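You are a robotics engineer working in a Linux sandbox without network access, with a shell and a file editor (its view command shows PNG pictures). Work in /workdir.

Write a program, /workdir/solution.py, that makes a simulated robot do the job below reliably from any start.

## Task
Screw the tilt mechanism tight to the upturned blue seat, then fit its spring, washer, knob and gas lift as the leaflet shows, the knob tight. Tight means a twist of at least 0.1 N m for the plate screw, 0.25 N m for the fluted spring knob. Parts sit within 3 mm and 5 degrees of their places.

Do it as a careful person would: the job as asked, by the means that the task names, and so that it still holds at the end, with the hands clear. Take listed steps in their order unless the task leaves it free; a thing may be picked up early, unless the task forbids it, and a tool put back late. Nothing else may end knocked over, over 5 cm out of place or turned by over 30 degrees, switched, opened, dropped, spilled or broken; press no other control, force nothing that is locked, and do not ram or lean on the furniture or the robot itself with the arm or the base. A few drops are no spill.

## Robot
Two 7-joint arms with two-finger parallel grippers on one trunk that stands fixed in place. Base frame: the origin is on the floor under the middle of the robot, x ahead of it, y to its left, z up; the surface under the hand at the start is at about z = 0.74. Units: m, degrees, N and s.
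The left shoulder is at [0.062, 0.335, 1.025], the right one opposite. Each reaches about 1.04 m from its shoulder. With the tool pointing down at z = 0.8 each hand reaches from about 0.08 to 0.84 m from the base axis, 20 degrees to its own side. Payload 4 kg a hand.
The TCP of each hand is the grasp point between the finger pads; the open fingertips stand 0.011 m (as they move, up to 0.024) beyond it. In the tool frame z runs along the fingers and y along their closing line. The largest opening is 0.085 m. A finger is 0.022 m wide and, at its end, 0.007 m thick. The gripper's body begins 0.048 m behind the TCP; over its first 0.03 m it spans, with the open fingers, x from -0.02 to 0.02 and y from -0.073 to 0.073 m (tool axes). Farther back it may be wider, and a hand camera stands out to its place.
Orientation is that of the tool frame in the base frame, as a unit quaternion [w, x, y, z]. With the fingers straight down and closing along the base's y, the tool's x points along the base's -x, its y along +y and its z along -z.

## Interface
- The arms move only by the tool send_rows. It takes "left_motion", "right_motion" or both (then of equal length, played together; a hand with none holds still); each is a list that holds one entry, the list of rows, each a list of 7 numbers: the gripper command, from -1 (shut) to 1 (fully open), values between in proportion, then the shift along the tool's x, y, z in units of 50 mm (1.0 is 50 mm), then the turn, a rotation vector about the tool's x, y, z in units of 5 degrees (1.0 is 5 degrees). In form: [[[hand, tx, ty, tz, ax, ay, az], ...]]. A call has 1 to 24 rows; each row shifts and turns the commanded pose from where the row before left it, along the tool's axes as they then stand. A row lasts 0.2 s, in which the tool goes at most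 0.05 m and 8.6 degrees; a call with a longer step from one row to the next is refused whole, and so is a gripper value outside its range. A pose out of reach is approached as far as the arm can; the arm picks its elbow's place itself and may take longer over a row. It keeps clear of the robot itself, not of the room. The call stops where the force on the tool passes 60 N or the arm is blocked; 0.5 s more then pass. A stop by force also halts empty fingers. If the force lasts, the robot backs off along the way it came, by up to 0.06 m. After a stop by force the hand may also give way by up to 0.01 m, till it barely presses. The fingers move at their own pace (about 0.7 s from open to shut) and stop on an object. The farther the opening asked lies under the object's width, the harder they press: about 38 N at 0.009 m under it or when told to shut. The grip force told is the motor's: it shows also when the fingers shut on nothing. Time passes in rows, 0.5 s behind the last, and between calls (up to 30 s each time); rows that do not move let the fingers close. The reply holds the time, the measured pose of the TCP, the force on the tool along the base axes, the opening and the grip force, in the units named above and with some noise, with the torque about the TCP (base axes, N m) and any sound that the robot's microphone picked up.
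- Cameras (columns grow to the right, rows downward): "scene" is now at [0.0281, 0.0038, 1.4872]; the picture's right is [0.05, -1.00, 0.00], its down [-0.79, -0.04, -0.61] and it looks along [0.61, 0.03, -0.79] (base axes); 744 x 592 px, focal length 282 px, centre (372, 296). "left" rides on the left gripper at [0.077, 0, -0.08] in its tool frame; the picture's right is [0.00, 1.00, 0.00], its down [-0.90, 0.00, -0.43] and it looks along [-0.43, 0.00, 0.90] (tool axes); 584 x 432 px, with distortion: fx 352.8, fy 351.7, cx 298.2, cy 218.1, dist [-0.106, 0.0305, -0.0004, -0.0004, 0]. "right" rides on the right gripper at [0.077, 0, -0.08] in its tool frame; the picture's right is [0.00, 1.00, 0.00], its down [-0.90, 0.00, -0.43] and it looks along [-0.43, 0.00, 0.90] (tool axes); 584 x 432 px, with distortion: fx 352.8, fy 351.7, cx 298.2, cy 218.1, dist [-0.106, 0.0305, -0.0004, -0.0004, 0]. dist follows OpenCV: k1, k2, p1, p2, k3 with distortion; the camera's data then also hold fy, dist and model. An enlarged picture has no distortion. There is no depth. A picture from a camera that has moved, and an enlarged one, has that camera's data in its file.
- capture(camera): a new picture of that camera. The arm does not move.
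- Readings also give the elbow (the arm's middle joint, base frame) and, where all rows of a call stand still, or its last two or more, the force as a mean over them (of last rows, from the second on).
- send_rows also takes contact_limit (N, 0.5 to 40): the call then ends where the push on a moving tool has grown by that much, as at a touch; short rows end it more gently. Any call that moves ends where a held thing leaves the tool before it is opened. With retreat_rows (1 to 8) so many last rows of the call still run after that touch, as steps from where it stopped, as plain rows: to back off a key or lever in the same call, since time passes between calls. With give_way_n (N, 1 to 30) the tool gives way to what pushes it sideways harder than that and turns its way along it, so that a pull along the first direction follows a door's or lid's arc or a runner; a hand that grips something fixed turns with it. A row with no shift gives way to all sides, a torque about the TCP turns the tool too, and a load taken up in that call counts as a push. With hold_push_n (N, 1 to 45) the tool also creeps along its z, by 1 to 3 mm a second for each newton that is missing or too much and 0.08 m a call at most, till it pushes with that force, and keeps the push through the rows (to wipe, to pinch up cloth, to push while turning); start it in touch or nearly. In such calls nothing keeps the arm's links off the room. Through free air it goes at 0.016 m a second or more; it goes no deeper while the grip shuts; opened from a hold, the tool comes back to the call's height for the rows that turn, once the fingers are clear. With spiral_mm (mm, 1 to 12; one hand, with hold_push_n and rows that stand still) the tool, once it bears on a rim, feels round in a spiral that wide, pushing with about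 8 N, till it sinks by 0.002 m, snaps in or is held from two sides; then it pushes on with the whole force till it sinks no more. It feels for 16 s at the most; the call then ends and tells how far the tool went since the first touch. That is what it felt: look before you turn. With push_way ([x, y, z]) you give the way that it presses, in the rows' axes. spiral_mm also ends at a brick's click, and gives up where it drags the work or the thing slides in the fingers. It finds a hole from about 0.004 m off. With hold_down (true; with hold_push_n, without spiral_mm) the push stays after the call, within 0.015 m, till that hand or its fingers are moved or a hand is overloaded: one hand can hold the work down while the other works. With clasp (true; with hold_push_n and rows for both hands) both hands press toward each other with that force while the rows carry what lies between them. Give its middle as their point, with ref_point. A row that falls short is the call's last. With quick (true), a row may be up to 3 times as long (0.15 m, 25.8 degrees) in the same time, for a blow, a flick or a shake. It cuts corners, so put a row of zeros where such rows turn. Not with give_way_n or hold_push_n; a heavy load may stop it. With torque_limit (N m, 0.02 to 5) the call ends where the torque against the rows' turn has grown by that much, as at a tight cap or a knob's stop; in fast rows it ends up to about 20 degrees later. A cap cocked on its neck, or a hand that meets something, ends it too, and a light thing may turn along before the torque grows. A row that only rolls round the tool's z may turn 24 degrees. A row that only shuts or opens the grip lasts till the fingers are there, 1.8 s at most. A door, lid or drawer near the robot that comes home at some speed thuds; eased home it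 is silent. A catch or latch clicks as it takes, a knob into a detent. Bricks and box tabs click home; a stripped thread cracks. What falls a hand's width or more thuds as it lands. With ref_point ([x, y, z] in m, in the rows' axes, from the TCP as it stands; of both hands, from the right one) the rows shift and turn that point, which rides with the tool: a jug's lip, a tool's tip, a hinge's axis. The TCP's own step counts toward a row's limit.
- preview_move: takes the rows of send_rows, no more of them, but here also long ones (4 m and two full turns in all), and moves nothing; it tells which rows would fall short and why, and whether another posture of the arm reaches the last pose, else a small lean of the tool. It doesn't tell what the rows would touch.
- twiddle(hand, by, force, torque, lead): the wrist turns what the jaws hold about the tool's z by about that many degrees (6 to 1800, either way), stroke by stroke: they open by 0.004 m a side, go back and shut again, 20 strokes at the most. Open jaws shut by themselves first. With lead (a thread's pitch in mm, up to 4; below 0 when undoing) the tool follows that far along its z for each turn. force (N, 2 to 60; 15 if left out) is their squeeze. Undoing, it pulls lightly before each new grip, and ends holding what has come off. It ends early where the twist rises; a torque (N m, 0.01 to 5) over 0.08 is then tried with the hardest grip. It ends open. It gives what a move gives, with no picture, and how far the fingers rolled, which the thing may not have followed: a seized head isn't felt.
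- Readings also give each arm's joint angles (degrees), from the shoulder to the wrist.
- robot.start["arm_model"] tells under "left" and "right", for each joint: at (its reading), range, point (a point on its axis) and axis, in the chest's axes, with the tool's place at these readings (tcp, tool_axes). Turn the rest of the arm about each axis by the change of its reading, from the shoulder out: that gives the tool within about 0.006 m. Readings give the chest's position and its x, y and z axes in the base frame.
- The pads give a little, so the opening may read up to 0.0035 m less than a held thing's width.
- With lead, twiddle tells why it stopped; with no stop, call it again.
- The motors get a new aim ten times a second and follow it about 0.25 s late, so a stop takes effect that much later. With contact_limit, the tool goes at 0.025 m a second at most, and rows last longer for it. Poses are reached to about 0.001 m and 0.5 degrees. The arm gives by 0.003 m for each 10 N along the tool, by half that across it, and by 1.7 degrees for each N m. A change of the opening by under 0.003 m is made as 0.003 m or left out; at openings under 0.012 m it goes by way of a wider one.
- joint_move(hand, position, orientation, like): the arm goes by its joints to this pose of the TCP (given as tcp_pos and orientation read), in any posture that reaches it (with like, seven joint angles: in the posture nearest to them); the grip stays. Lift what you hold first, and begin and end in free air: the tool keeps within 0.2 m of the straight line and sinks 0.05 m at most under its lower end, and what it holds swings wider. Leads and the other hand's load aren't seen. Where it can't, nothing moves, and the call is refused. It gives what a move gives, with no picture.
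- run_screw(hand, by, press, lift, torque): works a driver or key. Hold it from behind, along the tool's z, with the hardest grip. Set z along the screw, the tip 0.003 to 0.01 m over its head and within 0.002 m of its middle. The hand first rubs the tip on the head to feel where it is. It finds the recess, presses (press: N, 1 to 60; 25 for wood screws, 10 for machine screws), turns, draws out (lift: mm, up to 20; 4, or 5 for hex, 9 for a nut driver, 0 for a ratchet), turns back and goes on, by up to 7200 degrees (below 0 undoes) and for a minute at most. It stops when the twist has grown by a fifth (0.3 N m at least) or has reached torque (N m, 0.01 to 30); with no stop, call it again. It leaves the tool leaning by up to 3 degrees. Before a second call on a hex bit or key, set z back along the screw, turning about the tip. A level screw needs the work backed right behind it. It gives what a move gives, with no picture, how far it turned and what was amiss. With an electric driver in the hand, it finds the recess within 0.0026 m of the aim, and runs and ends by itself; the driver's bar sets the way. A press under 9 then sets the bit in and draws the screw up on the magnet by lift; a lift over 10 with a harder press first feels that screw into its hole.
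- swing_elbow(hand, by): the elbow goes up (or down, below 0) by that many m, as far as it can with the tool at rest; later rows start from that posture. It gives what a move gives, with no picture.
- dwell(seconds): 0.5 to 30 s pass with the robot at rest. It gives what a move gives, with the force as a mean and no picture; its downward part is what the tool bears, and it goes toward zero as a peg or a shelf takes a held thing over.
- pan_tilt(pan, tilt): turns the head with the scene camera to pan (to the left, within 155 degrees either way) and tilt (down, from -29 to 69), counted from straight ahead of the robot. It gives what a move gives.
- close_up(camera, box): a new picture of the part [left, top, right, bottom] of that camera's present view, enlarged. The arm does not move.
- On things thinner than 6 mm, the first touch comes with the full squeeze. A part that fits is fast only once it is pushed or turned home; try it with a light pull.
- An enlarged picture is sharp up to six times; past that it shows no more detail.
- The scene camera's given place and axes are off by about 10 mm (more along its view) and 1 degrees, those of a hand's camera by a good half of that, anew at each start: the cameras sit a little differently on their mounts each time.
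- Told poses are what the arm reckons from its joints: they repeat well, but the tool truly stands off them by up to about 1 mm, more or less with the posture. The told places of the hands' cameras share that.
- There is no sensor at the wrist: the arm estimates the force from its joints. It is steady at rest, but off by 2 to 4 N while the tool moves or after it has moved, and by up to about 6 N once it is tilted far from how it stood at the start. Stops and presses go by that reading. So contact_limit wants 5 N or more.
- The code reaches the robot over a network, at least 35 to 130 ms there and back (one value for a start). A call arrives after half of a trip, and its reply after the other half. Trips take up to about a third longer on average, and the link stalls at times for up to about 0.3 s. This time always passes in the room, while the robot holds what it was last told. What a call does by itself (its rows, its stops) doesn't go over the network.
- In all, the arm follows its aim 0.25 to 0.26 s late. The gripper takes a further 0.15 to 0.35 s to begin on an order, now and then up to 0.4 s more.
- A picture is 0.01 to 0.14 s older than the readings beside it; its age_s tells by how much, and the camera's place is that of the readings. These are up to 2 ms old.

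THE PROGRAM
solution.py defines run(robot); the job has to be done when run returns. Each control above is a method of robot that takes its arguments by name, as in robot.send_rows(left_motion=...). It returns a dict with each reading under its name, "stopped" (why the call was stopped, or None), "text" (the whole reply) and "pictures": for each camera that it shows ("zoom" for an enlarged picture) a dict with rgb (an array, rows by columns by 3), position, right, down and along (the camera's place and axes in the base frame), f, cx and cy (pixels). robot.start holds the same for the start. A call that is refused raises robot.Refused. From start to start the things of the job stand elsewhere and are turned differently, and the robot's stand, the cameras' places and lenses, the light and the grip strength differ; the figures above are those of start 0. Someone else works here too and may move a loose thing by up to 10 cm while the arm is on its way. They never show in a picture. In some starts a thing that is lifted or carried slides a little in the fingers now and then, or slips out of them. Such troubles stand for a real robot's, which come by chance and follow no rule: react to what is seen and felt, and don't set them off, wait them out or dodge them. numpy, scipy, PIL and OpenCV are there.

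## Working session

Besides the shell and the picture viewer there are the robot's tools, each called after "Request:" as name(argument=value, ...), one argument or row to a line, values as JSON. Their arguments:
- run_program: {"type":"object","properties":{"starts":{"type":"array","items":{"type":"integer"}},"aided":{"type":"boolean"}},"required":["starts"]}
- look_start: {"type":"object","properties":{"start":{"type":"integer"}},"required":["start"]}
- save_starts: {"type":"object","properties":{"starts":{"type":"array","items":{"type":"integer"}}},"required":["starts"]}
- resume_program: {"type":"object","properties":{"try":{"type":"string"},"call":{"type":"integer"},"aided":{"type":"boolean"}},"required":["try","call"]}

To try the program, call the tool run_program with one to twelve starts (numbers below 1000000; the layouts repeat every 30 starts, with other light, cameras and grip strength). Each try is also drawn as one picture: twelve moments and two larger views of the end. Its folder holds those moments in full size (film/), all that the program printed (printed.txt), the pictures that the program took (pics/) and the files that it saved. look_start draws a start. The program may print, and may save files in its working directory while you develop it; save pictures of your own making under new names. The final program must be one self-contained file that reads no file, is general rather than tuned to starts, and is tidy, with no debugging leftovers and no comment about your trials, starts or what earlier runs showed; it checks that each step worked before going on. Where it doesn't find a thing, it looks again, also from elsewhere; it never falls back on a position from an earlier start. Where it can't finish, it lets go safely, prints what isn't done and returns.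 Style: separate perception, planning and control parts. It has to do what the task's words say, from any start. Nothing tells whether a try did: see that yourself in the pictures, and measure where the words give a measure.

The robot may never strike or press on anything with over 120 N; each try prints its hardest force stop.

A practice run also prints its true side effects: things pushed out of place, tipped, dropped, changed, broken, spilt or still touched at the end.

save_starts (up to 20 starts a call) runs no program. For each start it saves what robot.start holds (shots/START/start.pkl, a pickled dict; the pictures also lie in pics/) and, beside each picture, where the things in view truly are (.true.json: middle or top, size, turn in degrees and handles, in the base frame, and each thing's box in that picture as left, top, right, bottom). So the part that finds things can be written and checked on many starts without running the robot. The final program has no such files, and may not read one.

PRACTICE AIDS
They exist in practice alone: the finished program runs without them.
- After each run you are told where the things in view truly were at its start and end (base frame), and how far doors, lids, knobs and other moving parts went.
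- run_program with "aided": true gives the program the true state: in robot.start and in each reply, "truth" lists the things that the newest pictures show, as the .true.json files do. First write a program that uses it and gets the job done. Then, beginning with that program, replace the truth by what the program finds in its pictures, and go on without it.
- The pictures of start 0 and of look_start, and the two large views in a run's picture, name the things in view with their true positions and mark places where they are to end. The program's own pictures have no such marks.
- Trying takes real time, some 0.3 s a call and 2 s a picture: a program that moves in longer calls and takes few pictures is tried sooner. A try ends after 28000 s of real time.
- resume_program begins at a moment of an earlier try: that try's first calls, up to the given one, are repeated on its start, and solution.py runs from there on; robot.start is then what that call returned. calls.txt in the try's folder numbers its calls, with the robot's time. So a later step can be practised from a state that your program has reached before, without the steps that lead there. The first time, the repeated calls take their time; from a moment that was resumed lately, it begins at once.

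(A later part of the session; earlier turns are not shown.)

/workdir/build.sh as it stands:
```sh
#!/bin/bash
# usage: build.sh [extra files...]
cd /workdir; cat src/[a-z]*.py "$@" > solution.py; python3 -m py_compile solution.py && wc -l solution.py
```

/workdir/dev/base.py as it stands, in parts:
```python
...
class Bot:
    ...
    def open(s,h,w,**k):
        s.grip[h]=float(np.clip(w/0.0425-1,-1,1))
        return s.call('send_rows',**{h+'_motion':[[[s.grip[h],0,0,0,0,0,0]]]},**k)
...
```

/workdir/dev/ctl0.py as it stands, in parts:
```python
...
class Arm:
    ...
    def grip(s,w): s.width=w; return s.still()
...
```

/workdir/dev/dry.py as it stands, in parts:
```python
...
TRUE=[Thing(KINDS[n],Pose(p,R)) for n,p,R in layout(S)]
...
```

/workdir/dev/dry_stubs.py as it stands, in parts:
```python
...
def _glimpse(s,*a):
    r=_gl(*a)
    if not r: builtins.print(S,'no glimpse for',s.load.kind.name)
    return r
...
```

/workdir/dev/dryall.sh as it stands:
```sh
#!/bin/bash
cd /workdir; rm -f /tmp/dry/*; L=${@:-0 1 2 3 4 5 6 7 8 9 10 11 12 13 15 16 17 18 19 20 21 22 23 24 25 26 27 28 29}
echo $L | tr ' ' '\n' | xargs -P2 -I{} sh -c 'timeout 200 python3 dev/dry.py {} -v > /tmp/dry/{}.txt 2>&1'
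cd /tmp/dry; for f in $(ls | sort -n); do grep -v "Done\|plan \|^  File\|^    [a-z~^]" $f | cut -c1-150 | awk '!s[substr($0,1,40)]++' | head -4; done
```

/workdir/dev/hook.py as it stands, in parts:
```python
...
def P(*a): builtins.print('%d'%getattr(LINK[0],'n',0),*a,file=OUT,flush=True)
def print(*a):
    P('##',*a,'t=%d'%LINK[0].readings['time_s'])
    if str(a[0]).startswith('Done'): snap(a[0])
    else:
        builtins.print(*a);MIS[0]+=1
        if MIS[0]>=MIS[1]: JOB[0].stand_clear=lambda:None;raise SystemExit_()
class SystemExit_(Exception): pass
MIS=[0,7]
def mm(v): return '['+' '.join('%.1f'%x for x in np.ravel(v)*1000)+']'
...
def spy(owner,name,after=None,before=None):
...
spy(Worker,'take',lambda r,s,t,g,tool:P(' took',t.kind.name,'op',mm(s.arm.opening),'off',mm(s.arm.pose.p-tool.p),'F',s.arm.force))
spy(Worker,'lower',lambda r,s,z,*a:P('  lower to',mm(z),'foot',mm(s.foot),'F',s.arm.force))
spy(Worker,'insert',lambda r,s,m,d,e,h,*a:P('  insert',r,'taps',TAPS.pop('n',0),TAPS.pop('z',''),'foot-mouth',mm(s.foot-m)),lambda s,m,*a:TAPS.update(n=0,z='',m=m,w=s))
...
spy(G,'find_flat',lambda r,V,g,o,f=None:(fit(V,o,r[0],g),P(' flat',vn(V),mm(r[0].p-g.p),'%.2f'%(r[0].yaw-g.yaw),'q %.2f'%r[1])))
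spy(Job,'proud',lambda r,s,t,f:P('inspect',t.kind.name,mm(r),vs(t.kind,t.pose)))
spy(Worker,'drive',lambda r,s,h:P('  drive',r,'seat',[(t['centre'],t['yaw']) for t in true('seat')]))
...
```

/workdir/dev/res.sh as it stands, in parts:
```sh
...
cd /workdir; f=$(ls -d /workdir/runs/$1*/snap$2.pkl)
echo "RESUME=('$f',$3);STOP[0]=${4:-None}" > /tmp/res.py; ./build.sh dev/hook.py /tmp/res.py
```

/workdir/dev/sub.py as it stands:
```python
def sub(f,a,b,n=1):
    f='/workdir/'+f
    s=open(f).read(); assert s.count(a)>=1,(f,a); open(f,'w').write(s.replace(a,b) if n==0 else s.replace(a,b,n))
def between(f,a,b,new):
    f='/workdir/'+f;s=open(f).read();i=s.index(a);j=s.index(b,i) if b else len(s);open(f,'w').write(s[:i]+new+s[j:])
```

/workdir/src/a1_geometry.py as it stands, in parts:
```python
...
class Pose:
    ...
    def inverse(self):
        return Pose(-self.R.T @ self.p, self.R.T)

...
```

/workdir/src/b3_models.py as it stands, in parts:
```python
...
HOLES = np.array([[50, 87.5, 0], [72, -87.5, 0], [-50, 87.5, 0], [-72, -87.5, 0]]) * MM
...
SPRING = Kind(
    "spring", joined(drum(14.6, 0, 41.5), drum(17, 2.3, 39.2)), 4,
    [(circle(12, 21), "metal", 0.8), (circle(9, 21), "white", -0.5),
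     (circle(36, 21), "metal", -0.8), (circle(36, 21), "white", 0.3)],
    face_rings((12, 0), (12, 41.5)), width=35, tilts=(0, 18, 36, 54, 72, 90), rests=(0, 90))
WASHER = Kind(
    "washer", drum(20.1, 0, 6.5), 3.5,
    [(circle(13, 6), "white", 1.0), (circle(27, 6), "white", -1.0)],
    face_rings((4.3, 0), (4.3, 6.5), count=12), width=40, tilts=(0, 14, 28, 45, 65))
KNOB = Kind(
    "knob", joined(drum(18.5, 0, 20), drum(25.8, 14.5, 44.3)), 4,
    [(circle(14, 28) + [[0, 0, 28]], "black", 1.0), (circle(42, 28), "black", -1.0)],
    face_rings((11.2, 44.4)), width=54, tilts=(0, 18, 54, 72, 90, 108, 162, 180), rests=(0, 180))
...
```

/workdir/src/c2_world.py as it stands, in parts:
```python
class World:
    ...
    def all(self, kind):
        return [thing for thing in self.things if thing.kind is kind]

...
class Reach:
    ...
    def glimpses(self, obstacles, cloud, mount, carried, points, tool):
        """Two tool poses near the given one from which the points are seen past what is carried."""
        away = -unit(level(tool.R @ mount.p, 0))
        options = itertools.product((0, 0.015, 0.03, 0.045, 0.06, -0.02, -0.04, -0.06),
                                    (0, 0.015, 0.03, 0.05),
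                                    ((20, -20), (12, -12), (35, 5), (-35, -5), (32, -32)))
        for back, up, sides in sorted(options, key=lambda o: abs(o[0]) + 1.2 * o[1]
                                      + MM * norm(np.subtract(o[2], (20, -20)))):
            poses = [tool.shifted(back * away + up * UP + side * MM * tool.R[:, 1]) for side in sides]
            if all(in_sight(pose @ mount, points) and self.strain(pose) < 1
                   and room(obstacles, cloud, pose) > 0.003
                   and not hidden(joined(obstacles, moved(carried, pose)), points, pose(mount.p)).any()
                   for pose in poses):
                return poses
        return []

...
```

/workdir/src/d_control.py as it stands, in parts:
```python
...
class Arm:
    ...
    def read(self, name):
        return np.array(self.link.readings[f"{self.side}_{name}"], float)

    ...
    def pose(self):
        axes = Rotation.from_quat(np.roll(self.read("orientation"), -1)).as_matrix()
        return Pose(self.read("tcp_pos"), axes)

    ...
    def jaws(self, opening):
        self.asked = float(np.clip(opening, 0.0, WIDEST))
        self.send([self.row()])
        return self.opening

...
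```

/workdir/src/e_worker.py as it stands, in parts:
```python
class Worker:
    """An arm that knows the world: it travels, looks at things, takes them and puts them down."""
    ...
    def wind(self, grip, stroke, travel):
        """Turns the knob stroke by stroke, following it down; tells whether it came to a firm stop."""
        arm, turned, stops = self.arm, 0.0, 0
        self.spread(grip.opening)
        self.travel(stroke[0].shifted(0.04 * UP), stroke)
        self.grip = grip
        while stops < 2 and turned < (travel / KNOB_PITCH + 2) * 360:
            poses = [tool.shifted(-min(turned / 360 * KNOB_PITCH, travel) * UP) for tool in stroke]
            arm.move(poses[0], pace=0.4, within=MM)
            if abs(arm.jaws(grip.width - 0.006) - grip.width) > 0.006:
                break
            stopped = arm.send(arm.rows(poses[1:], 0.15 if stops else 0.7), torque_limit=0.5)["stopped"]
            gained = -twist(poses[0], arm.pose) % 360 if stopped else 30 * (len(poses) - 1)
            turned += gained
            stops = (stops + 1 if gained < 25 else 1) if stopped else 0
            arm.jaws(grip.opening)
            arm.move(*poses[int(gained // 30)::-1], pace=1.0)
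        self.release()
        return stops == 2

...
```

```bash
cd /workdir && sed -i 's/r=_gl(\*a)/r=_gl(s,*a)/' dev/dry_stubs.py && time dev/dryall.sh 2>&1 | head -90; grep -h END /tmp/dry/* | cut -c1-80 | head -30
```

```text
0 no glimpse for gas lift
0 END pics 144 joint moves 13 [t=945 n=874 cpu=35]
1 no glimpse for gas lift
1 END pics 138 joint moves 10 [t=864 n=828 cpu=30]
2 no glimpse for gas lift
2 END pics 128 joint moves 12 [t=813 n=748 cpu=25]
3 no glimpse for gas lift
3 END pics 132 joint moves 18 [t=848 n=761 cpu=29]
4 Mishap: the knob does not come tight. [t=850 n=768 cpu=25]
4 Gave up: the knob does not come tight. Not done: tightening the knob; fitting the gas lift. [t=1115 n=976 cpu=28]
4 END pics 146 joint moves 13 [t=1123 n=981 cpu=29]
5 no glimpse for gas lift
5 END pics 134 joint moves 19 [t=949 n=852 cpu=37]
6 no glimpse for gas lift
6 END pics 148 joint moves 16 [t=909 n=846 cpu=34]
7 no glimpse for gas lift
7 END pics 136 joint moves 5 [t=795 n=787 cpu=26]
8 no glimpse for gas lift
8 END pics 124 joint moves 14 [t=783 n=718 cpu=19]
9 no glimpse for gas lift
9 END pics 130 joint moves 8 [t=743 n=718 cpu=25]
10 Mishap: the knob does not come tight. [t=888 n=815 cpu=27]
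10 Gave up: the knob does not come tight. Not done: tightening the knob; fitting the gas lift. [t=1153 n=1023 cpu=29]
10 END pics 158 joint moves 16 [t=1161 n=1028 cpu=30]
11 no glimpse for gas lift
11 END pics 132 joint moves 17 [t=863 n=789 cpu=26]
12 no glimpse for gas lift
12 END pics 136 joint moves 11 [t=896 n=807 cpu=23]
13 Mishap: the knob does not come tight. [t=968 n=863 cpu=30]
13 Gave up: the knob does not come tight. Not done: tightening the knob; fitting the gas lift. [t=1233 n=1071 cpu=33]
13 END pics 158 joint moves 18 [t=1241 n=1076 cpu=33]
15 no glimpse for gas lift
15 END pics 142 joint moves 6 [t=895 n=854 cpu=33]
16 no glimpse for gas lift
16 END pics 144 joint moves 12 [t=985 n=884 cpu=29]
17 no glimpse for gas lift
17 END pics 128 joint moves 13 [t=806 n=747 cpu=16]
18 no glimpse for gas lift
18 END pics 136 joint moves 20 [t=897 n=816 cpu=26]
19 no glimpse for gas lift
19 END pics 136 joint moves 18 [t=886 n=812 cpu=22]
20 no glimpse for gas lift
20 END pics 142 joint moves 13 [t=931 n=883 cpu=28]
21 Mishap: the knob does not come tight. [t=862 n=762 cpu=17]
21 no glimpse for gas lift
21 END pics 134 joint moves 11 [t=936 n=833 cpu=21]
22 no glimpse for gas lift
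22 END pics 124 joint moves 16 [t=829 n=748 cpu=21]
23 no glimpse for gas lift
23 END pics 150 joint moves 16 [t=834 n=814 cpu=29]
24 no glimpse for gas lift
24 END pics 142 joint moves 16 [t=832 n=805 cpu=32]
25 no glimpse for gas lift
25 END pics 128 joint moves 16 [t=874 n=782 cpu=28]
26 no glimpse for gas lift
26 END pics 134 joint moves 9 [t=736 n=738 cpu=24]
27 no glimpse for gas lift
27 END pics 128 joint moves 13 [t=807 n=744 cpu=21]
28 no glimpse for gas lift
28 END pics 146 joint moves 12 [t=961 n=880 cpu=39]
29 Mishap: the knob does not come tight. [t=914 n=813 cpu=23]
29 Gave up: the knob does not come tight. Not done: tightening the knob; fitting the gas lift. [t=1274 n=1069 cpu=26]
29 END pics 150 joint moves 12 [t=1282 n=1074 cpu=27]
0 END pics 144 joint moves 13 [t=945 n=874 cpu=35]
1 END pics 138 joint moves 10 [t=864 n=828 cpu=30]
10 END pics 158 joint moves 16 [t=1161 n=1028 cpu=30]
11 END pics 132 joint moves 17 [t=863 n=789 cpu=26]
12 END pics 136 joint moves 11 [t=896 n=807 cpu=23]
13 END pics 158 joint moves 18 [t=1241 n=1076 cpu=33]
15 END pics 142 joint moves 6 [t=895 n=854 cpu=33]
16 END pics 144 joint moves 12 [t=985 n=884 cpu=29]
17 END pics 128 joint moves 13 [t=806 n=747 cpu=16]
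18 END pics 136 joint moves 20 [t=897 n=816 cpu=26]
19 END pics 136 joint moves 18 [t=886 n=812 cpu=22]
2 END pics 128 joint moves 12 [t=813 n=748 cpu=25]
20 END pics 142 joint moves 13 [t=931 n=883 cpu=28]
21 END pics 134 joint moves 11 [t=936 n=833 cpu=21]
22 END pics 124 joint moves 16 [t=829 n=748 cpu=21]
23 END pics 150 joint moves 16 [t=834 n=814 cpu=29]
24 END pics 142 joint moves 16 [t=832 n=805 cpu=32]
25 END pics 128 joint moves 16 [t=874 n=782 cpu=28]
26 END pics 134 joint moves 9 [t=736 n=738 cpu=24]
27 END pics 128 joint moves 13 [t=807 n=744 cpu=21]
28 END pics 146 joint moves 12 [t=961 n=880 cpu=39]
29 END pics 150 joint moves 12 [t=1282 n=1074 cpu=27]
3 END pics 132 joint moves 18 [t=848 n=761 cpu=29]
4 END pics 146 joint moves 13 [t=1123 n=981 cpu=29]
5 END pics 134 joint moves 19 [t=949 n=852 cpu=37]
6 END pics 148 joint moves 16 [t=909 n=846 cpu=34]
7 END pics 136 joint moves 5 [t=795 n=787 cpu=26]
8 END pics 124 joint moves 14 [t=783 n=718 cpu=19]
9 END pics 130 joint moves 8 [t=743 n=718 cpu=25]
real	6m57.356s
user	13m29.519s
sys	0m6.750s
```

```bash
cd /workdir && cat > /tmp/e4.py <<'E'
exec(open('/workdir/dev/sub.py').read())
sub('src/c2_world.py','((20, -20), (12, -12), (35, 5), (-35, -5), (32, -32)))','''((20, -20), (12, -12), (35, 5), (-35, -5), (32, -32),
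                                     (46, -46), (75, 42), (-75, -42)))''')
sub('src/e_worker.py','arm.jaws(grip.width - 0.006) - grip.width) > 0.006','arm.jaws(grip.width - 0.009) - grip.width) > 0.006')
E
python3 /tmp/e4.py; cat >> dev/dry_stubs.py <<'E'
_wi=Worker.wind
def _wind(s,*a):
    r=_wi(s,*a)
    if VERB and not r: builtins.print(S,'wind',r,robot.strokes,[t.pose.p for t in TRUE if t.kind in (KNOB,WASHER,SPRING)],s.world.all(KNOB)[0].pose.p)
    return r
Worker.wind=_wind
E
dev/dryall.sh 4 0 | head -20; grep plan /tmp/dry/4.txt
```

```text
0 wind False 10 [array([ 0.648, -0.09 ,  0.823]), array([ 0.648, -0.09 ,  0.865]), array([ 0.648, -0.09 ,  0.879])] [ 0.648 -0.09   0.879]
0 END pics 146 joint moves 13 [t=946 n=877 cpu=35]
4 wind False 10 [array([0.648, 0.053, 0.879]), array([0.648, 0.052, 0.823]), array([0.648, 0.053, 0.865])] [0.648 0.053 0.879]
4 wind False 12 [array([0.648, 0.053, 0.879]), array([0.648, 0.052, 0.823]), array([0.648, 0.053, 0.865])] [0.648 0.053 0.871]
4 wind False 14 [array([0.648, 0.053, 0.879]), array([0.648, 0.052, 0.823]), array([0.648, 0.053, 0.865])] [0.648 0.053 0.871]
4 wind False 16 [array([0.648, 0.053, 0.879]), array([0.648, 0.052, 0.823]), array([0.648, 0.053, 0.865])] [0.648 0.053 0.871]
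4   plan right screw 0 True 0.3 w 11 [t=146 n=168 cpu=6]
4   plan left screw 0 True 0.9 w 11 [t=180 n=204 cpu=9]
4   plan right screw 81 True 2.9 w 11 [t=224 n=245 cpu=10]
4   plan right screw 106 False 3.9 w 6 [t=277 n=289 cpu=13]
4   plan left screw 81 True 2.8 w 11 [t=304 n=321 cpu=14]
4   plan left spring 0 True 0.4 w 35 [t=459 n=483 cpu=17]
4   plan right washer 0 True 0.5 w 40 [t=524 n=529 cpu=19]
4   plan right knob 0 True 0.4 w 54 [t=572 n=573 cpu=20]
```

```bash
cd /workdir && python3 - <<'E'
exec(open('/workdir/dev/sub.py').read())
sub('dev/hook.py',"spy(Job,'proud'","""spy(G,'find_weave',lambda r,b,s,V,m:P(' weave',r and (mm(r.p-s.p),'miss',mm(((r.inverse()@m)(HOLES)-HOLES)[:,:2]))))
spy(Worker,'set_down',lambda r,s,*a:P('  set down, lowerings',LOW.pop('n',0)),lambda *a:LOW.update(n=0))
spy(Job,'proud'""")
sub('dev/hook.py',"spy(Worker,'lower',lambda r,s,z,*a:P('  lower to',mm(z),'foot',mm(s.foot),'F',s.arm.force))","LOW={}\nspy(Worker,'lower',lambda r,s,z,*a:LOW.update(n=LOW['n']+1) if 'n' in LOW else P('  lower to',mm(z),'foot',mm(s.foot),'F',s.arm.force))")
sub('dev/hook.py','MIS=[0,7]','MIS=[0,9]')
E
./build.sh dev/hook.py
```

```text
2608 solution.py
```

Request:
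run_program(
  starts=[22,0,3,9,13,20,25,28,1,5,10,16],
  aided=true,
)

```text
start 22: the program ran to its end; ended at 1802 s after 1311 calls; force stops 0; side effects: none; picture: runs/034_start22/film.png
truly, at the start (base frame, m): blue task seat middle [0.648, 0.034, 0.767], turned -90.0 degrees; small tilt mechanism middle [0.608, 0.367, 0.798], turned -90.0 degrees; tilt spring middle [0.568, -0.231, 0.77], turned -90.0 degrees; spring washer middle [0.568, -0.351, 0.762], turned -90.0 degrees; short gas lift middle [0.753, 0.314, 0.871], turned -90.0 degrees; plate screw middle [0.503, -0.225, 0.761], turned -90.0 degrees; plate screw middle [0.542, -0.3, 0.753], turned 132.0 degrees; plate screw middle [0.647, -0.405, 0.744], turned 25.0 degrees; plate screw middle [0.503, -0.357, 0.761], turned -90.0 degrees; fluted spring knob middle [0.633, -0.291, 0.771], turned -90.0 degrees; electric cross screwdriver middle [0.756, -0.248, 0.899], turned -90.0 degrees; knob board middle [0.578, -0.291, 0.753], turned -90.0 degrees; cross screwdriver middle [0.757, -0.334, 0.841], turned -90.0 degrees; way bar (green end pushed in: it drives in; red: o middle [0.752, -0.248, 0.848], slid to 0.005 (shut -0.005, open 0.005); electric cross screwdriver shaft middle [0.757, -0.248, 0.795], turned to -0.1 degrees (shut 0.0, open 360.0); tool block middle [0.757, -0.291, 0.775], turned -90.0 degrees
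truly, at the end (base frame, m): blue task seat middle [0.648, 0.034, 0.767], turned -90.0 degrees; small tilt mechanism middle [0.688, 0.034, 0.844], turned -90.0 degrees; tilt spring middle [0.647, -0.018, 0.844], turned -97.0 degrees; spring washer middle [0.647, -0.018, 0.868], turned -90.0 degrees; short gas lift middle [0.648, 0.067, 0.945], turned -135.0 degrees; plate screw middle [0.698, 0.12, 0.79], turned -180.0 degrees; plate screw middle [0.72, -0.055, 0.79], turned 148.0 degrees; plate screw middle [0.598, 0.12, 0.79], turned -15.0 degrees; plate screw middle [0.576, -0.055, 0.79], turned -163.0 degrees; fluted spring knob middle [0.647, -0.018, 0.894], turned -105.0 degrees
truly, parts that move: way bar (green end pushed in: it drives in; red: o slides from -5 (shut) to 5 (open) mm: 5 at the start, 5 to 5 on the way, 5 at the end; electric cross screwdriver shaft turns from 0 (shut) to 360 (open) degrees: -0.1 at the start, -7795 to -0.1 on the way, -7795 at the end
Mishap: the right arm finds no way.
Mishap: the right arm finds no way.
Mishap: the right arm finds no way.
Mishap: the right arm finds no way.
Mishap: the right arm finds no way.
Mishap: the right arm finds no way.
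Mishap: the right arm finds no way.
Mishap: the gas lift is not where it was.

start 0: the program ran to its end; ended at 2107 s after 1771 calls; force stops 0; side effects: seat screw3 is still touched; picture: runs/034_start0/film.png
truly, at the start (base frame, m): blue task seat middle [0.648, -0.037, 0.767], turned -90.0 degrees; small tilt mechanism middle [0.608, 0.296, 0.798], turned -90.0 degrees; tilt spring middle [0.568, -0.301, 0.77], turned -90.0 degrees; spring washer middle [0.568, -0.421, 0.762], turned -90.0 degrees; short gas lift middle [0.753, 0.243, 0.871], turned -90.0 degrees; plate screw middle [0.473, -0.363, 0.75], turned 166.0 degrees; plate screw middle [0.515, -0.475, 0.744], turned 64.0 degrees; plate screw middle [0.549, -0.475, 0.744], turned -102.0 degrees; plate screw middle [0.469, -0.454, 0.744], turned -148.0 degrees; fluted spring knob middle [0.633, -0.361, 0.771], turned -90.0 degrees; knob board middle [0.578, -0.361, 0.753], turned -90.0 degrees; cross screwdriver middle [0.756, -0.41, 0.841], turned -92.0 degrees; electric cross screwdriver middle [0.758, -0.324, 0.899], turned -92.0 degrees; way bar (green end pushed in: it drives in; red: o middle [0.754, -0.324, 0.848], slid to 0.005 (shut -0.005, open 0.005); mechanism board middle [0.638, 0.298, 0.764], turned -90.0 degrees; electric cross screwdriver shaft middle [0.759, -0.324, 0.795], turned to -0.1 degrees (shut 0.0, open 360.0)
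truly, at the end (base frame, m): blue task seat middle [0.648, -0.042, 0.767], turned -90.0 degrees; small tilt mechanism middle [0.688, -0.042, 0.844], turned -90.0 degrees; tilt spring middle [0.568, -0.301, 0.77], turned -90.0 degrees; short gas lift middle [0.753, 0.243, 0.871], turned -90.0 degrees; plate screw middle [0.698, 0.045, 0.795], turned -158.0 degrees; plate screw middle [0.698, 0.045, 0.818], turned 134.0 degrees; fluted spring knob middle [0.633, -0.361, 0.771], turned -90.0 degrees; mechanism board middle [0.638, 0.298, 0.764], turned -90.0 degrees; seat leaflet middle [0.953, -0.036, 0.873], turned -90.0 degrees; way bar (green end pushed in: it drives in; red: o middle [0.754, -0.324, 0.848], slid to 0.005 (shut -0.005, open 0.005); electric cross screwdriver shaft middle [0.759, -0.324, 0.795], turned to -0.1 degrees (shut 0.0, open 360.0); electric cross screwdriver middle [0.758, -0.324, 0.899], turned -92.0 degrees; tool block middle [0.757, -0.366, 0.775], turned -92.0 degrees; knob board middle [0.578, -0.361, 0.753], turned -90.0 degrees
truly, parts that move: way bar (green end pushed in: it drives in; red: o slides from -5 (shut) to 5 (open) mm: 5 at the start, 5 to 5 on the way, 5 at the end; electric cross screwdriver shaft turns from 0 (shut) to 360 (open) degrees: -0.1 at the start, -0.1 to -0.1 on the way, -0.1 at the end
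Mishap: the right arm finds no way.
Mishap: the screw does not stand in its hole.
Mishap: the right arm fell short by 6 mm.
Mishap: the right arm fell short by 6 mm.
Mishap: the right arm fell short by 5 mm.
Mishap: the right arm fell short by 5 mm.
Mishap: the right arm fell short by 5 mm.
Mishap: the right arm fell short by 6 mm.
Mishap: the right arm fell short by 5 mm.

start 3: the program ran to its end; ended at 1294 s after 1097 calls; force stops 0; side effects: none; picture: runs/034_start3/film.png
truly, at the start (base frame, m): blue task seat middle [0.648, 0.034, 0.767], turned -90.0 degrees; small tilt mechanism middle [0.608, 0.367, 0.798], turned -90.0 degrees; tilt spring middle [0.568, -0.231, 0.77], turned -90.0 degrees; spring washer middle [0.568, -0.351, 0.762], turned -90.0 degrees; short gas lift middle [0.753, 0.314, 0.871], turned -90.0 degrees; plate screw middle [0.466, -0.234, 0.744], turned -51.0 degrees; plate screw middle [0.543, -0.304, 0.753], turned -165.0 degrees; plate screw middle [0.503, -0.313, 0.761], turned -90.0 degrees; plate screw middle [0.473, -0.367, 0.749], turned -119.0 degrees; fluted spring knob middle [0.651, -0.446, 0.766], turned 3.0 degrees; electric cross screwdriver middle [0.756, -0.248, 0.899], turned -90.0 degrees; knob board middle [0.578, -0.291, 0.753], turned -90.0 degrees
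truly, at the end (base frame, m): blue task seat middle [0.648, 0.034, 0.767], turned -90.0 degrees; small tilt mechanism middle [0.687, 0.034, 0.844], turned -90.0 degrees; tilt spring middle [0.568, -0.231, 0.77], turned -90.0 degrees; spring washer middle [0.568, -0.351, 0.762], turned -90.0 degrees; short gas lift middle [0.753, 0.314, 0.871], turned -90.0 degrees; plate screw middle [0.625, -0.315, 0.753], turned -54.0 degrees; fluted spring knob middle [0.651, -0.446, 0.766], turned 3.0 degrees; knob board middle [0.578, -0.291, 0.753], turned -90.0 degrees; tool block middle [0.757, -0.291, 0.775], turned -90.0 degrees; cross screwdriver middle [0.757, -0.334, 0.841], turned -90.0 degrees; way bar (green end pushed in: it drives in; red: o middle [0.752, -0.248, 0.848], slid to 0.005 (shut -0.005, open 0.005); electric cross screwdriver shaft middle [0.757, -0.248, 0.795], turned to -0.1 degrees (shut 0.0, open 360.0); electric cross screwdriver middle [0.756, -0.248, 0.899], turned -90.0 degrees; folded work t-shirt middle [1.045, -0.397, 0.769], turned -90.0 degrees; folded work t-shirt middle [1.045, -0.395, 0.749], turned -91.0 degrees
truly, parts that move: way bar (green end pushed in: it drives in; red: o slides from -5 (shut) to 5 (open) mm: 5 at the start, 5 to 5 on the way, 5 at the end; electric cross screwdriver shaft turns from 0 (shut) to 360 (open) degrees: -0.1 at the start, -0.1 to -0.1 on the way, -0.1 at the end
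Mishap: the right arm finds no way.
Mishap: the right arm finds no way.
Mishap: the right arm finds no way.
Mishap: the right arm finds no way.
Mishap: the right arm finds no way.
Mishap: the right arm finds no way.
Mishap: the right arm finds no way.
Mishap: the right arm finds no way.
Gave up: the right arm finds no way. Not done: screwing the mechanism tight; fitting the spring; fitting the washer; fitting the knob; tightening the knob; fitting the gas lift.

start 9: the program ran to its end; ended at 1907 s after 1436 calls; force stops 0; side effects: none; picture: runs/034_start9/film.png
truly, at the start (base frame, m): blue task seat middle [0.683, 0.14, 0.767], turned -90.0 degrees; small tilt mechanism middle [0.643, 0.473, 0.798], turned -90.0 degrees; tilt spring middle [0.603, -0.125, 0.77], turned -90.0 degrees; spring washer middle [0.603, -0.245, 0.762], turned -90.0 degrees; short gas lift middle [0.788, 0.42, 0.871], turned -90.0 degrees; plate screw middle [0.628, -0.296, 0.748], turned -116.0 degrees; plate screw middle [0.488, -0.173, 0.744], turned 123.0 degrees; plate screw middle [0.674, -0.28, 0.753], turned -138.0 degrees; plate screw middle [0.518, -0.281, 0.752], turned -53.0 degrees; fluted spring knob middle [0.668, -0.185, 0.771], turned -90.0 degrees; knob board middle [0.613, -0.185, 0.753], turned -90.0 degrees; electric cross screwdriver middle [0.803, -0.132, 0.899], turned -94.0 degrees; cross screwdriver middle [0.798, -0.218, 0.841], turned -94.0 degrees; way bar (green end pushed in: it drives in; red: o middle [0.798, -0.132, 0.848], slid to 0.005 (shut -0.005, open 0.005)
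truly, at the end (base frame, m): blue task seat middle [0.683, 0.14, 0.767], turned -90.0 degrees; small tilt mechanism middle [0.723, 0.138, 0.844], turned -90.0 degrees; tilt spring middle [0.683, 0.084, 0.844], turned -90.0 degrees; spring washer middle [0.682, 0.086, 0.868], turned -106.0 degrees; short gas lift middle [0.682, 0.17, 0.945], turned -60.0 degrees; plate screw middle [0.611, 0.052, 0.79], turned 149.0 degrees; plate screw middle [0.633, 0.227, 0.79], turned -179.0 degrees; plate screw middle [0.733, 0.226, 0.79], turned 158.0 degrees; fluted spring knob middle [0.682, 0.085, 0.894], turned -103.0 degrees
truly, parts that move: way bar (green end pushed in: it drives in; red: o slides from -5 (shut) to 5 (open) mm: 5 at the start, 5 to 5 on the way, 5 at the end; electric cross screwdriver shaft turns from 0 (shut) to 360 (open) degrees: -0.1 at the start, -7836.2 to -0.1 on the way, -7836.2 at the end
Mishap: the left arm finds no way.
Mishap: the right arm finds no way.

start 13: the program ran to its end; ended at 1835 s after 1459 calls; force stops 0; side effects: none; picture: runs/034_start13/film.png
truly, at the start (base frame, m): blue task seat middle [0.648, 0.105, 0.767], turned -90.0 degrees; small tilt mechanism middle [0.621, 0.444, 0.798], turned -87.0 degrees; tilt spring middle [0.472, -0.321, 0.765], turned 142.0 degrees; spring washer middle [0.571, -0.275, 0.762], turned -88.0 degrees; short gas lift middle [0.769, 0.399, 0.871], turned -87.0 degrees; plate screw middle [0.48, -0.195, 0.753], turned -146.0 degrees; plate screw middle [0.473, -0.173, 0.749], turned -165.0 degrees; plate screw middle [0.531, -0.241, 0.753], turned -129.0 degrees; plate screw middle [0.527, -0.18, 0.753], turned 75.0 degrees; fluted spring knob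 middle [0.634, -0.213, 0.771], turned -88.0 degrees; knob board middle [0.579, -0.215, 0.753], turned -88.0 degrees; electric cross screwdriver middle [0.754, -0.182, 0.899], turned -88.0 degrees; way bar (green end pushed in: it drives in; red: o middle [0.749, -0.182, 0.848], slid to 0.005 (shut -0.005, open 0.005); cross screwdriver middle [0.757, -0.267, 0.841], turned -88.0 degrees; electric cross screwdriver shaft middle [0.754, -0.181, 0.795], turned to -0.1 degrees (shut 0.0, open 360.0); tool block middle [0.756, -0.224, 0.775], turned -88.0 degrees
truly, at the end (base frame, m): blue task seat middle [0.648, 0.105, 0.767], turned -90.0 degrees; small tilt mechanism middle [0.687, 0.103, 0.844], turned -90.0 degrees; tilt spring middle [0.647, 0.05, 0.844], turned -60.0 degrees; spring washer middle [0.647, 0.05, 0.868], turned 15.0 degrees; short gas lift middle [0.646, 0.135, 0.945], turned -43.0 degrees; plate screw middle [0.598, 0.192, 0.79], turned 177.0 degrees; plate screw middle [0.698, 0.192, 0.79], turned 4.0 degrees; plate screw middle [0.72, 0.017, 0.79], turned -21.0 degrees; plate screw middle [0.576, 0.017, 0.79], turned 65.0 degrees; fluted spring knob middle [0.646, 0.05, 0.894], turned -45.0 degrees
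truly, parts that move: way bar (green end pushed in: it drives in; red: o slides from -5 (shut) to 5 (open) mm: 5 at the start, 5 to 5 on the way, 5 at the end; electric cross screwdriver shaft turns from 0 (shut) to 360 (open) degrees: -0.1 at the start, -7690.5 to -0.1 on the way, -7690.5 at the end
Mishap: the screw is not where it was.
Mishap: the right arm finds no way.
Mishap: the gas lift has not gone home.
Mishap: the left arm fell short by 5 mm.
Mishap: the left arm fell short by 7 mm.
Mishap: the left arm fell short by 7 mm.
Mishap: the left arm fell short by 8 mm.
Gave up: the left arm fell short by 8 mm. Not done: fitting the gas lift.

start 20: the program crashed; ended at 1692 s after 1375 calls; force stops 0; side effects: seat drivers power is still touched; picture: runs/034_start20/film.png
truly, at the start (base frame, m): blue task seat middle [0.648, -0.037, 0.767], turned -90.0 degrees; small tilt mechanism middle [0.608, 0.296, 0.798], turned -90.0 degrees; tilt spring middle [0.568, -0.301, 0.77], turned -90.0 degrees; spring washer middle [0.568, -0.421, 0.762], turned -90.0 degrees; short gas lift middle [0.753, 0.243, 0.871], turned -90.0 degrees; plate screw middle [0.525, -0.32, 0.753], turned 107.0 degrees; plate screw middle [0.602, -0.474, 0.752], turned -99.0 degrees; plate screw middle [0.645, -0.451, 0.753], turned -47.0 degrees; plate screw middle [0.514, -0.474, 0.752], turned -4.0 degrees; fluted spring knob middle [0.633, -0.361, 0.771], turned -90.0 degrees; mechanism board middle [0.638, 0.298, 0.764], turned -90.0 degrees
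truly, at the end (base frame, m): blue task seat middle [0.648, -0.037, 0.767], turned -90.0 degrees; small tilt mechanism middle [0.689, -0.037, 0.844], turned -90.0 degrees; tilt spring middle [0.568, -0.301, 0.77], turned -90.0 degrees; spring washer middle [0.568, -0.421, 0.762], turned -90.0 degrees; short gas lift middle [0.753, 0.243, 0.871], turned -90.0 degrees; fluted spring knob middle [0.633, -0.361, 0.771], turned -90.0 degrees; way bar (green end pushed in: it drives in; red: o middle [0.76, -0.33, 0.98], slid to 0.005 (shut -0.005, open 0.005); electric cross screwdriver shaft middle [0.707, -0.331, 0.983], turned to -13958.2 degrees (shut 0.0, open 360.0); electric cross screwdriver middle [0.809, -0.328, 0.967], turned -88.0 degrees; cross screwdriver middle [0.758, -0.414, 0.841], turned -88.0 degrees; tool block middle [0.756, -0.372, 0.775], turned -88.0 degrees; knob board middle [0.578, -0.361, 0.753], turned -90.0 degrees; folded work t-shirt middle [1.045, -0.468, 0.769], turned -90.0 degrees; seat leaflet middle [0.953, -0.036, 0.873], turned -90.0 degrees; folded work t-shirt middle [1.045, -0.465, 0.749], turned -91.0 degrees
truly, parts that move: way bar (green end pushed in: it drives in; red: o slides from -5 (shut) to 5 (open) mm: 5 at the start, 5 to 5 on the way, 5 at the end; electric cross screwdriver shaft turns from 0 (shut) to 360 (open) degrees: -0.1 at the start, -13958.2 to -0.1 on the way, -13958.2 at the end
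 shown = self.shows(points)
  File "solution.py", line 326, in shows
    return self.inside(self.project(points))
           ~~~~~~~~~~~^^^^^^^^^^^^^^^^^^^^^^
  File "solution.py", line 323, in inside
    return sample(self.free, uv) > 0
           ~~~~~~^^^^^^^^^^^^^^^
  File "solution.py", line 270, in sample
    values = cv2.remap(image, padded.reshape(-1, 1024, 2), None, cv2.INTER_LINEAR,
                       borderMode=cv2.BORDER_REPLICATE)
cv2.error: OpenCV(4.12.0) /io/opencv/modules/imgproc/src/imgwarp.cpp:1703: error: (-215:Assertion failed) !_map1.empty() in function 'remap'


During handling of the above exception, another exception occurred:

Traceback (most recent call last):
  File "solution.py", line 2606, in run
    try: _run(robot)
         ~~~~^^^^^^^
  File "solution.py", line 2499, in run
    job.stand_clear()
    ~~~~~~~~~~~~~~~^^
  File "solution.py", line 2484, in stand_clear
    action()
    ~~~~~~^^
  File "solution.py", line 1967, in put_back
    self.check_load()
    ~~~~~~~~~~~~~~~^^
  File "solution.py", line 1842, in check_load
    pose, merit = find_held(view, kind, pose, self.grip.pivot)
                  ~~~~~~~~~^^^^^^^^^^^^^^^^^^^^^^^^^^^^^^^^^^^
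  File "solution.py", line 2556, in wrapped
    r=f(*a,**k)
  File "solution.py", line 1036, in find_held
    results.append((fitted, evidence([view], kind.outline, fitted, 0.2 * cell)[0] - doubt))
                            ~~~~~~~~^^^^^^^^^^^^^^^^^^^^^^^^^^^^^^^^^^^^^^^^^^
  File "solution.py", line 833, in evidence
    width = view.pixels(blur, view.middle_of(lines[:, :3]))
                              ~~~~~~~~~~~~~~^^^^^^^^^^^^^^
  File "solution.py", line 330, in middle_of
    shown = self.shows(points)
  File "solution.py", line 326, in shows
    return self.inside(self.project(points))
           ~~~~~~~~~~~^^^^^^^^^^^^^^^^^^^^^^
  File "solution.py", line 323, in inside
    return sample(self.free, uv) > 0
           ~~~~~~^^^^^^^^^^^^^^^
  File "solution.py", line 270, in sample
    values = cv2.remap(image, padded.reshape(-1, 1024, 2), None, cv2.INTER_LINEAR,
cv2.error: OpenCV(4.12.0) /io/opencv/modules/imgproc/src/imgwarp.cpp:1703: error: (-215:Assertion failed) !_map1.empty() in function 'remap'

start 25: the program ran to its end; ended at 1426 s after 1124 calls; force stops 0; side effects: none; picture: runs/034_start25/film.png
truly, at the start (base frame, m): blue task seat middle [0.648, 0.105, 0.767], turned -90.0 degrees; small tilt mechanism middle [0.608, 0.438, 0.798], turned -90.0 degrees; tilt spring middle [0.568, -0.16, 0.77], turned -90.0 degrees; spring washer middle [0.568, -0.28, 0.762], turned -90.0 degrees; short gas lift middle [0.753, 0.385, 0.871], turned -90.0 degrees; plate screw middle [0.599, -0.335, 0.744], turned -129.0 degrees; plate screw middle [0.548, -0.219, 0.753], turned 169.0 degrees; plate screw middle [0.519, -0.327, 0.744], turned -62.0 degrees; plate screw middle [0.501, -0.152, 0.761], turned 0.0 degrees; fluted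 spring knob middle [0.633, -0.22, 0.771], turned -90.0 degrees
truly, at the end (base frame, m): blue task seat middle [0.646, 0.105, 0.767], turned -90.0 degrees; small tilt mechanism middle [0.686, 0.103, 0.844], turned -89.0 degrees; tilt spring middle [0.647, 0.049, 0.844], turned -90.0 degrees; spring washer middle [0.647, 0.05, 0.868], turned -7.0 degrees; short gas lift middle [0.754, 0.313, 0.774], turned -126.0 degrees; plate screw middle [0.719, 0.017, 0.79], turned -35.0 degrees; plate screw middle [0.695, 0.192, 0.79], turned 110.0 degrees; plate screw middle [0.595, 0.191, 0.79], turned 140.0 degrees; plate screw middle [0.575, 0.016, 0.79], turned -70.0 degrees; fluted spring knob middle [0.646, 0.05, 0.894], turned -45.0 degrees; mechanism board middle [0.631, 0.43, 0.764], turned -92.0 degrees
truly, parts that move: way bar (green end pushed in: it drives in; red: o slides from -5 (shut) to 5 (open) mm: 5 at the start, 5 to 5 on the way, 5 at the end; electric cross screwdriver shaft turns from 0 (shut) to 360 (open) degrees: -0.1 at the start, -7712.4 to -0.1 on the way, -7712.4 at the end
Mishap: the screw does not stand in its hole.
Mishap: the screw was missed.
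Mishap: the right arm finds no way.
Mishap: the left arm was stopped: stopped in row 8 (left hand): the held thing left the tool; the commanded pose is now the measured one.
Mishap: the gas lift was not found.
Mishap: the gas lift was not found.
Mishap: the gas lift was not found.
Mishap: the gas lift was not found.
Gave up: the gas lift was not found. Not done: fitting the gas lift.

start 28: the program ran to its end; ended at 2594 s after 2280 calls; force stops 0; side effects: seat screw0 on the floor; picture: runs/034_start28/film.png
truly, at the start (base frame, m): blue task seat middle [0.648, 0.105, 0.767], turned -90.0 degrees; small tilt mechanism middle [0.608, 0.438, 0.798], turned -90.0 degrees; tilt spring middle [0.596, -0.367, 0.757], turned -175.0 degrees; spring washer middle [0.568, -0.28, 0.762], turned -90.0 degrees; short gas lift middle [0.753, 0.385, 0.871], turned -90.0 degrees; plate screw middle [0.481, -0.125, 0.752], turned -179.0 degrees; plate screw middle [0.521, -0.332, 0.752], turned -117.0 degrees; plate screw middle [0.529, -0.172, 0.753], turned -95.0 degrees; plate screw middle [0.55, -0.192, 0.753], turned -175.0 degrees; fluted spring knob middle [0.633, -0.22, 0.771], turned -90.0 degrees; knob board middle [0.578, -0.22, 0.753], turned -90.0 degrees; electric cross screwdriver middle [0.767, -0.164, 0.899], turned -98.0 degrees; cross screwdriver middle [0.756, -0.249, 0.841], turned -98.0 degrees; way bar (green end pushed in: it drives in; red: o middle [0.763, -0.163, 0.848], slid to 0.005 (shut -0.005, open 0.005)
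truly, at the end (base frame, m): blue task seat middle [0.648, 0.105, 0.767], turned -90.0 degrees; small tilt mechanism middle [0.688, 0.104, 0.844], turned -90.0 degrees; tilt spring middle [0.596, -0.367, 0.757], turned -175.0 degrees; spring washer middle [0.568, -0.28, 0.762], turned -90.0 degrees; short gas lift middle [0.753, 0.385, 0.871], turned -90.0 degrees; plate screw middle [0.26, -0.167, 0.004], turned 128.0 degrees; plate screw middle [0.698, 0.191, 0.795], turned -111.0 degrees; plate screw middle [0.576, 0.016, 0.795], turned -118.0 degrees; fluted spring knob middle [0.633, -0.22, 0.771], turned -90.0 degrees; knob board middle [0.578, -0.22, 0.753], turned -90.0 degrees; cross screwdriver middle [0.756, -0.249, 0.841], turned -98.0 degrees; tool block middle [0.762, -0.206, 0.775], turned -98.0 degrees; electric cross screwdriver middle [0.767, -0.164, 0.899], turned -98.0 degrees
truly, parts that move: way bar (green end pushed in: it drives in; red: o slides from -5 (shut) to 5 (open) mm: 5 at the start, 5 to 5 on the way, 5 at the end; electric cross screwdriver shaft turns from 0 (shut) to 360 (open) degrees: -0.1 at the start, -0.1 to -0.1 on the way, -0.1 at the end
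Mishap: the screw does not stand in its hole.
Mishap: the right arm finds no way.
Mishap: the right arm finds no way.
While drawing back: the right arm finds no way.
Mishap: the screw is not where it was.
Mishap: no way was found to take the screw.
Mishap: no way was found to take the screw.
Mishap: no way was found to take the screw.
Mishap: no way was found to take the screw.

start 1: the program ran to its end; ended at 3422 s after 3030 calls; force stops 0; side effects: none; picture: runs/034_start1/film.png
truly, at the start (base frame, m): blue task seat middle [0.648, -0.037, 0.767], turned -90.0 degrees; small tilt mechanism middle [0.608, 0.296, 0.798], turned -90.0 degrees; tilt spring middle [0.568, -0.301, 0.77], turned -90.0 degrees; spring washer middle [0.568, -0.421, 0.762], turned -90.0 degrees; short gas lift middle [0.753, 0.243, 0.871], turned -90.0 degrees; plate screw middle [0.513, -0.459, 0.753], turned -129.0 degrees; plate screw middle [0.597, -0.467, 0.749], turned -122.0 degrees; plate screw middle [0.466, -0.465, 0.744], turned -152.0 degrees; plate screw middle [0.528, -0.325, 0.753], turned -64.0 degrees; fluted spring knob middle [0.633, -0.361, 0.771], turned -90.0 degrees; electric cross screwdriver middle [0.756, -0.319, 0.899], turned -90.0 degrees; knob board middle [0.578, -0.361, 0.753], turned -90.0 degrees; cross screwdriver middle [0.757, -0.405, 0.841], turned -90.0 degrees; way bar (green end pushed in: it drives in; red: o middle [0.752, -0.319, 0.848], slid to 0.005 (shut -0.005, open 0.005)
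truly, at the end (base frame, m): blue task seat middle [0.648, -0.037, 0.767], turned -90.0 degrees; small tilt mechanism middle [0.687, -0.037, 0.844], turned -90.0 degrees; tilt spring middle [0.568, -0.301, 0.77], turned -90.0 degrees; spring washer middle [0.568, -0.421, 0.762], turned -90.0 degrees; short gas lift middle [0.753, 0.243, 0.871], turned -90.0 degrees; plate screw middle [0.558, -0.554, 0.744], turned -49.0 degrees; plate screw middle [0.536, -0.511, 0.744], turned 76.0 degrees; plate screw middle [0.528, -0.325, 0.753], turned -64.0 degrees; fluted spring knob middle [0.619, -0.334, 0.771], turned -90.0 degrees; knob board middle [0.578, -0.361, 0.753], turned -90.0 degrees; cross screwdriver middle [0.757, -0.405, 0.841], turned -90.0 degrees; tool block middle [0.757, -0.361, 0.775], turned -90.0 degrees; way bar (green end pushed in: it drives in; red: o middle [0.752, -0.319, 0.848], slid to 0.005 (shut -0.005, open 0.005); electric cross screwdriver middle [0.756, -0.319, 0.899], turned -90.0 degrees
truly, parts that move: way bar (green end pushed in: it drives in; red: o slides from -5 (shut) to 5 (open) mm: 5 at the start, 5 to 5 on the way, 5 at the end; electric cross screwdriver shaft turns from 0 (shut) to 360 (open) degrees: -0.1 at the start, -0.1 to -0.1 on the way, -0.1 at the end
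Mishap: the screw does not stand in its hole.
Mishap: the screw does not go in.
Mishap: the screw does not go in.
Mishap: the screw does not go in.
Mishap: the right arm fell short by 2 mm.
Mishap: the screw does not go in.
Mishap: the screw does not go in.
Mishap: the right arm finds no way.
Gave up: the right arm finds no way. Not done: screwing the mechanism tight; fitting the spring; fitting the washer; fitting the knob; tightening the knob; fitting the gas lift.

start 5: the program ran to its end; ended at 2369 s after 1724 calls; force stops 0; side effects: none; picture: runs/034_start5/film.png
truly, at the start (base frame, m): blue task seat middle [0.648, 0.105, 0.767], turned -90.0 degrees; small tilt mechanism middle [0.608, 0.438, 0.798], turned -90.0 degrees; tilt spring middle [0.568, -0.16, 0.77], turned -90.0 degrees; spring washer middle [0.568, -0.28, 0.762], turned -90.0 degrees; short gas lift middle [0.753, 0.385, 0.871], turned -90.0 degrees; plate screw middle [0.525, -0.227, 0.753], turned -172.0 degrees; plate screw middle [0.506, -0.328, 0.749], turned -77.0 degrees; plate screw middle [0.531, -0.19, 0.753], turned 91.0 degrees; plate screw middle [0.606, -0.313, 0.753], turned -139.0 degrees; fluted spring knob middle [0.633, -0.22, 0.771], turned -90.0 degrees; knob board middle [0.578, -0.22, 0.753], turned -90.0 degrees; electric cross screwdriver middle [0.756, -0.178, 0.899], turned -90.0 degrees; way bar (green end pushed in: it drives in; red: o middle [0.752, -0.178, 0.848], slid to 0.005 (shut -0.005, open 0.005); cross screwdriver middle [0.757, -0.264, 0.841], turned -90.0 degrees; electric cross screwdriver shaft middle [0.757, -0.178, 0.795], turned to -0.1 degrees (shut 0.0, open 360.0)
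truly, at the end (base frame, m): blue task seat middle [0.648, 0.105, 0.767], turned -90.0 degrees; small tilt mechanism middle [0.688, 0.103, 0.844], turned -90.0 degrees; tilt spring middle [0.649, 0.05, 0.844], turned -91.0 degrees; spring washer middle [0.648, 0.049, 0.868], turned 165.0 degrees; short gas lift middle [0.648, 0.135, 0.945], turned -44.0 degrees; plate screw middle [0.598, 0.191, 0.79], turned 143.0 degrees; plate screw middle [0.72, 0.016, 0.79], turned -138.0 degrees; plate screw middle [0.698, 0.191, 0.79], turned 131.0 degrees; plate screw middle [0.576, 0.016, 0.79], turned -153.0 degrees; fluted spring knob middle [0.648, 0.05, 0.894], turned -38.0 degrees
truly, parts that move: way bar (green end pushed in: it drives in; red: o slides from -5 (shut) to 5 (open) mm: 5 at the start, 5 to 5 on the way, 5 at the end; electric cross screwdriver shaft turns from 0 (shut) to 360 (open) degrees: -0.1 at the start, -20067.7 to -0.1 on the way, -20067.7 at the end
Mishap: the right arm finds no way.
Mishap: the right arm finds no way.
Mishap: the right arm finds no way.
Mishap: the right arm finds no way.
Mishap: the right arm finds no way.
Mishap: the right arm finds no way.
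Mishap: the right arm finds no way.

start 10: the program ran to its end; ended at 798 s after 673 calls; force stops 0; side effects: none; picture: runs/034_start10/film.png
truly, at the start (base frame, m): blue task seat middle [0.648, 0.105, 0.767], turned -90.0 degrees; small tilt mechanism middle [0.608, 0.442, 0.798], turned -91.0 degrees; tilt spring middle [0.568, -0.16, 0.77], turned -90.0 degrees; spring washer middle [0.568, -0.28, 0.762], turned -90.0 degrees; short gas lift middle [0.752, 0.385, 0.871], turned -91.0 degrees; plate screw middle [0.473, -0.157, 0.749], turned 155.0 degrees; plate screw middle [0.524, -0.251, 0.753], turned 169.0 degrees; plate screw middle [0.671, -0.308, 0.753], turned -24.0 degrees; plate screw middle [0.617, -0.325, 0.749], turned -86.0 degrees; fluted spring knob middle [0.633, -0.22, 0.771], turned -90.0 degrees; knob board middle [0.578, -0.22, 0.753], turned -90.0 degrees; electric cross screwdriver middle [0.759, -0.18, 0.899], turned -89.0 degrees; way bar (green end pushed in: it drives in; red: o middle [0.754, -0.18, 0.848], slid to 0.005 (shut -0.005, open 0.005); cross screwdriver middle [0.761, -0.266, 0.841], turned -89.0 degrees; electric cross screwdriver shaft middle [0.759, -0.18, 0.795], turned to -0.1 degrees (shut 0.0, open 360.0); tool block middle [0.76, -0.222, 0.775], turned -89.0 degrees
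truly, at the end (base frame, m): blue task seat middle [0.648, 0.105, 0.767], turned -90.0 degrees; small tilt mechanism middle [0.688, 0.104, 0.844], turned -90.0 degrees; tilt spring middle [0.568, -0.16, 0.77], turned -90.0 degrees; spring washer middle [0.568, -0.28, 0.762], turned -90.0 degrees; short gas lift middle [0.752, 0.385, 0.871], turned -91.0 degrees; plate screw middle [0.698, 0.191, 0.79], turned 102.0 degrees; plate screw middle [0.598, 0.191, 0.795], turned -158.0 degrees; plate screw middle [0.72, 0.016, 0.795], turned -125.0 degrees; fluted spring knob middle [0.633, -0.22, 0.771], turned -90.0 degrees
truly, parts that move: way bar (green end pushed in: it drives in; red: o slides from -5 (shut) to 5 (open) mm: 5 at the start, 5 to 5 on the way, 5 at the end; electric cross screwdriver shaft turns from 0 (shut) to 360 (open) degrees: -0.1 at the start, -1965.3 to -0.1 on the way, -1965.3 at the end
Mishap: the right arm finds no way.
Mishap: the right arm finds no way.
Mishap: the screw is not where it was.
Mishap: the right arm finds no way.
Mishap: the right arm finds no way.
Mishap: the right arm finds no way.
Gave up: the right arm finds no way. Not done: screwing the mechanism tight; fitting the spring; fitting the washer; fitting the knob; tightening the knob; fitting the gas lift.

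start 16: the program ran to its end; ended at 1055 s after 880 calls; force stops 0; side effects: none; picture: runs/034_start16/film.png
truly, at the start (base frame, m): blue task seat middle [0.648, 0.105, 0.767], turned -90.0 degrees; small tilt mechanism middle [0.608, 0.438, 0.798], turned -90.0 degrees; tilt spring middle [0.568, -0.16, 0.77], turned -90.0 degrees; spring washer middle [0.568, -0.28, 0.762], turned -90.0 degrees; short gas lift middle [0.753, 0.385, 0.871], turned -90.0 degrees; plate screw middle [0.467, -0.191, 0.744], turned 155.0 degrees; plate screw middle [0.549, -0.215, 0.753], turned 138.0 degrees; plate screw middle [0.462, -0.233, 0.744], turned -67.0 degrees; plate screw middle [0.631, -0.334, 0.744], turned 30.0 degrees; fluted spring knob middle [0.633, -0.22, 0.771], turned -90.0 degrees; electric cross screwdriver middle [0.756, -0.178, 0.899], turned -90.0 degrees; knob board middle [0.578, -0.22, 0.753], turned -90.0 degrees; way bar (green end pushed in: it drives in; red: o middle [0.752, -0.178, 0.848], slid to 0.005 (shut -0.005, open 0.005); cross screwdriver middle [0.757, -0.264, 0.841], turned -90.0 degrees
truly, at the end (base frame, m): blue task seat middle [0.648, 0.105, 0.767], turned -90.0 degrees; small tilt mechanism middle [0.688, 0.102, 0.844], turned -90.0 degrees; tilt spring middle [0.568, -0.16, 0.77], turned -90.0 degrees; spring washer middle [0.568, -0.28, 0.762], turned -90.0 degrees; short gas lift middle [0.753, 0.385, 0.871], turned -90.0 degrees; plate screw middle [0.598, 0.191, 0.795], turned -73.0 degrees; plate screw middle [0.576, 0.016, 0.79], turned 133.0 degrees; plate screw middle [0.72, 0.016, 0.795], turned 146.0 degrees; plate screw middle [0.698, 0.191, 0.79], turned -12.0 degrees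; fluted spring knob middle [0.633, -0.22, 0.771], turned -90.0 degrees
truly, parts that move: way bar (green end pushed in: it drives in; red: o slides from -5 (shut) to 5 (open) mm: 5 at the start, 5 to 5 on the way, 5 at the end; electric cross screwdriver shaft turns from 0 (shut) to 360 (open) degrees: -0.1 at the start, -3957.3 to -0.1 on the way, -3957.3 at the end
Mishap: the right arm finds no way.
Mishap: the right arm finds no way.
Mishap: the right arm finds no way.
Mishap: the right arm finds no way.
Mishap: the right arm finds no way.
Mishap: the right arm finds no way.
Gave up: the right arm finds no way. Not done: screwing the mechanism tight; fitting the spring; fitting the washer; fitting the knob; tightening the knob; fitting the gas lift.
```

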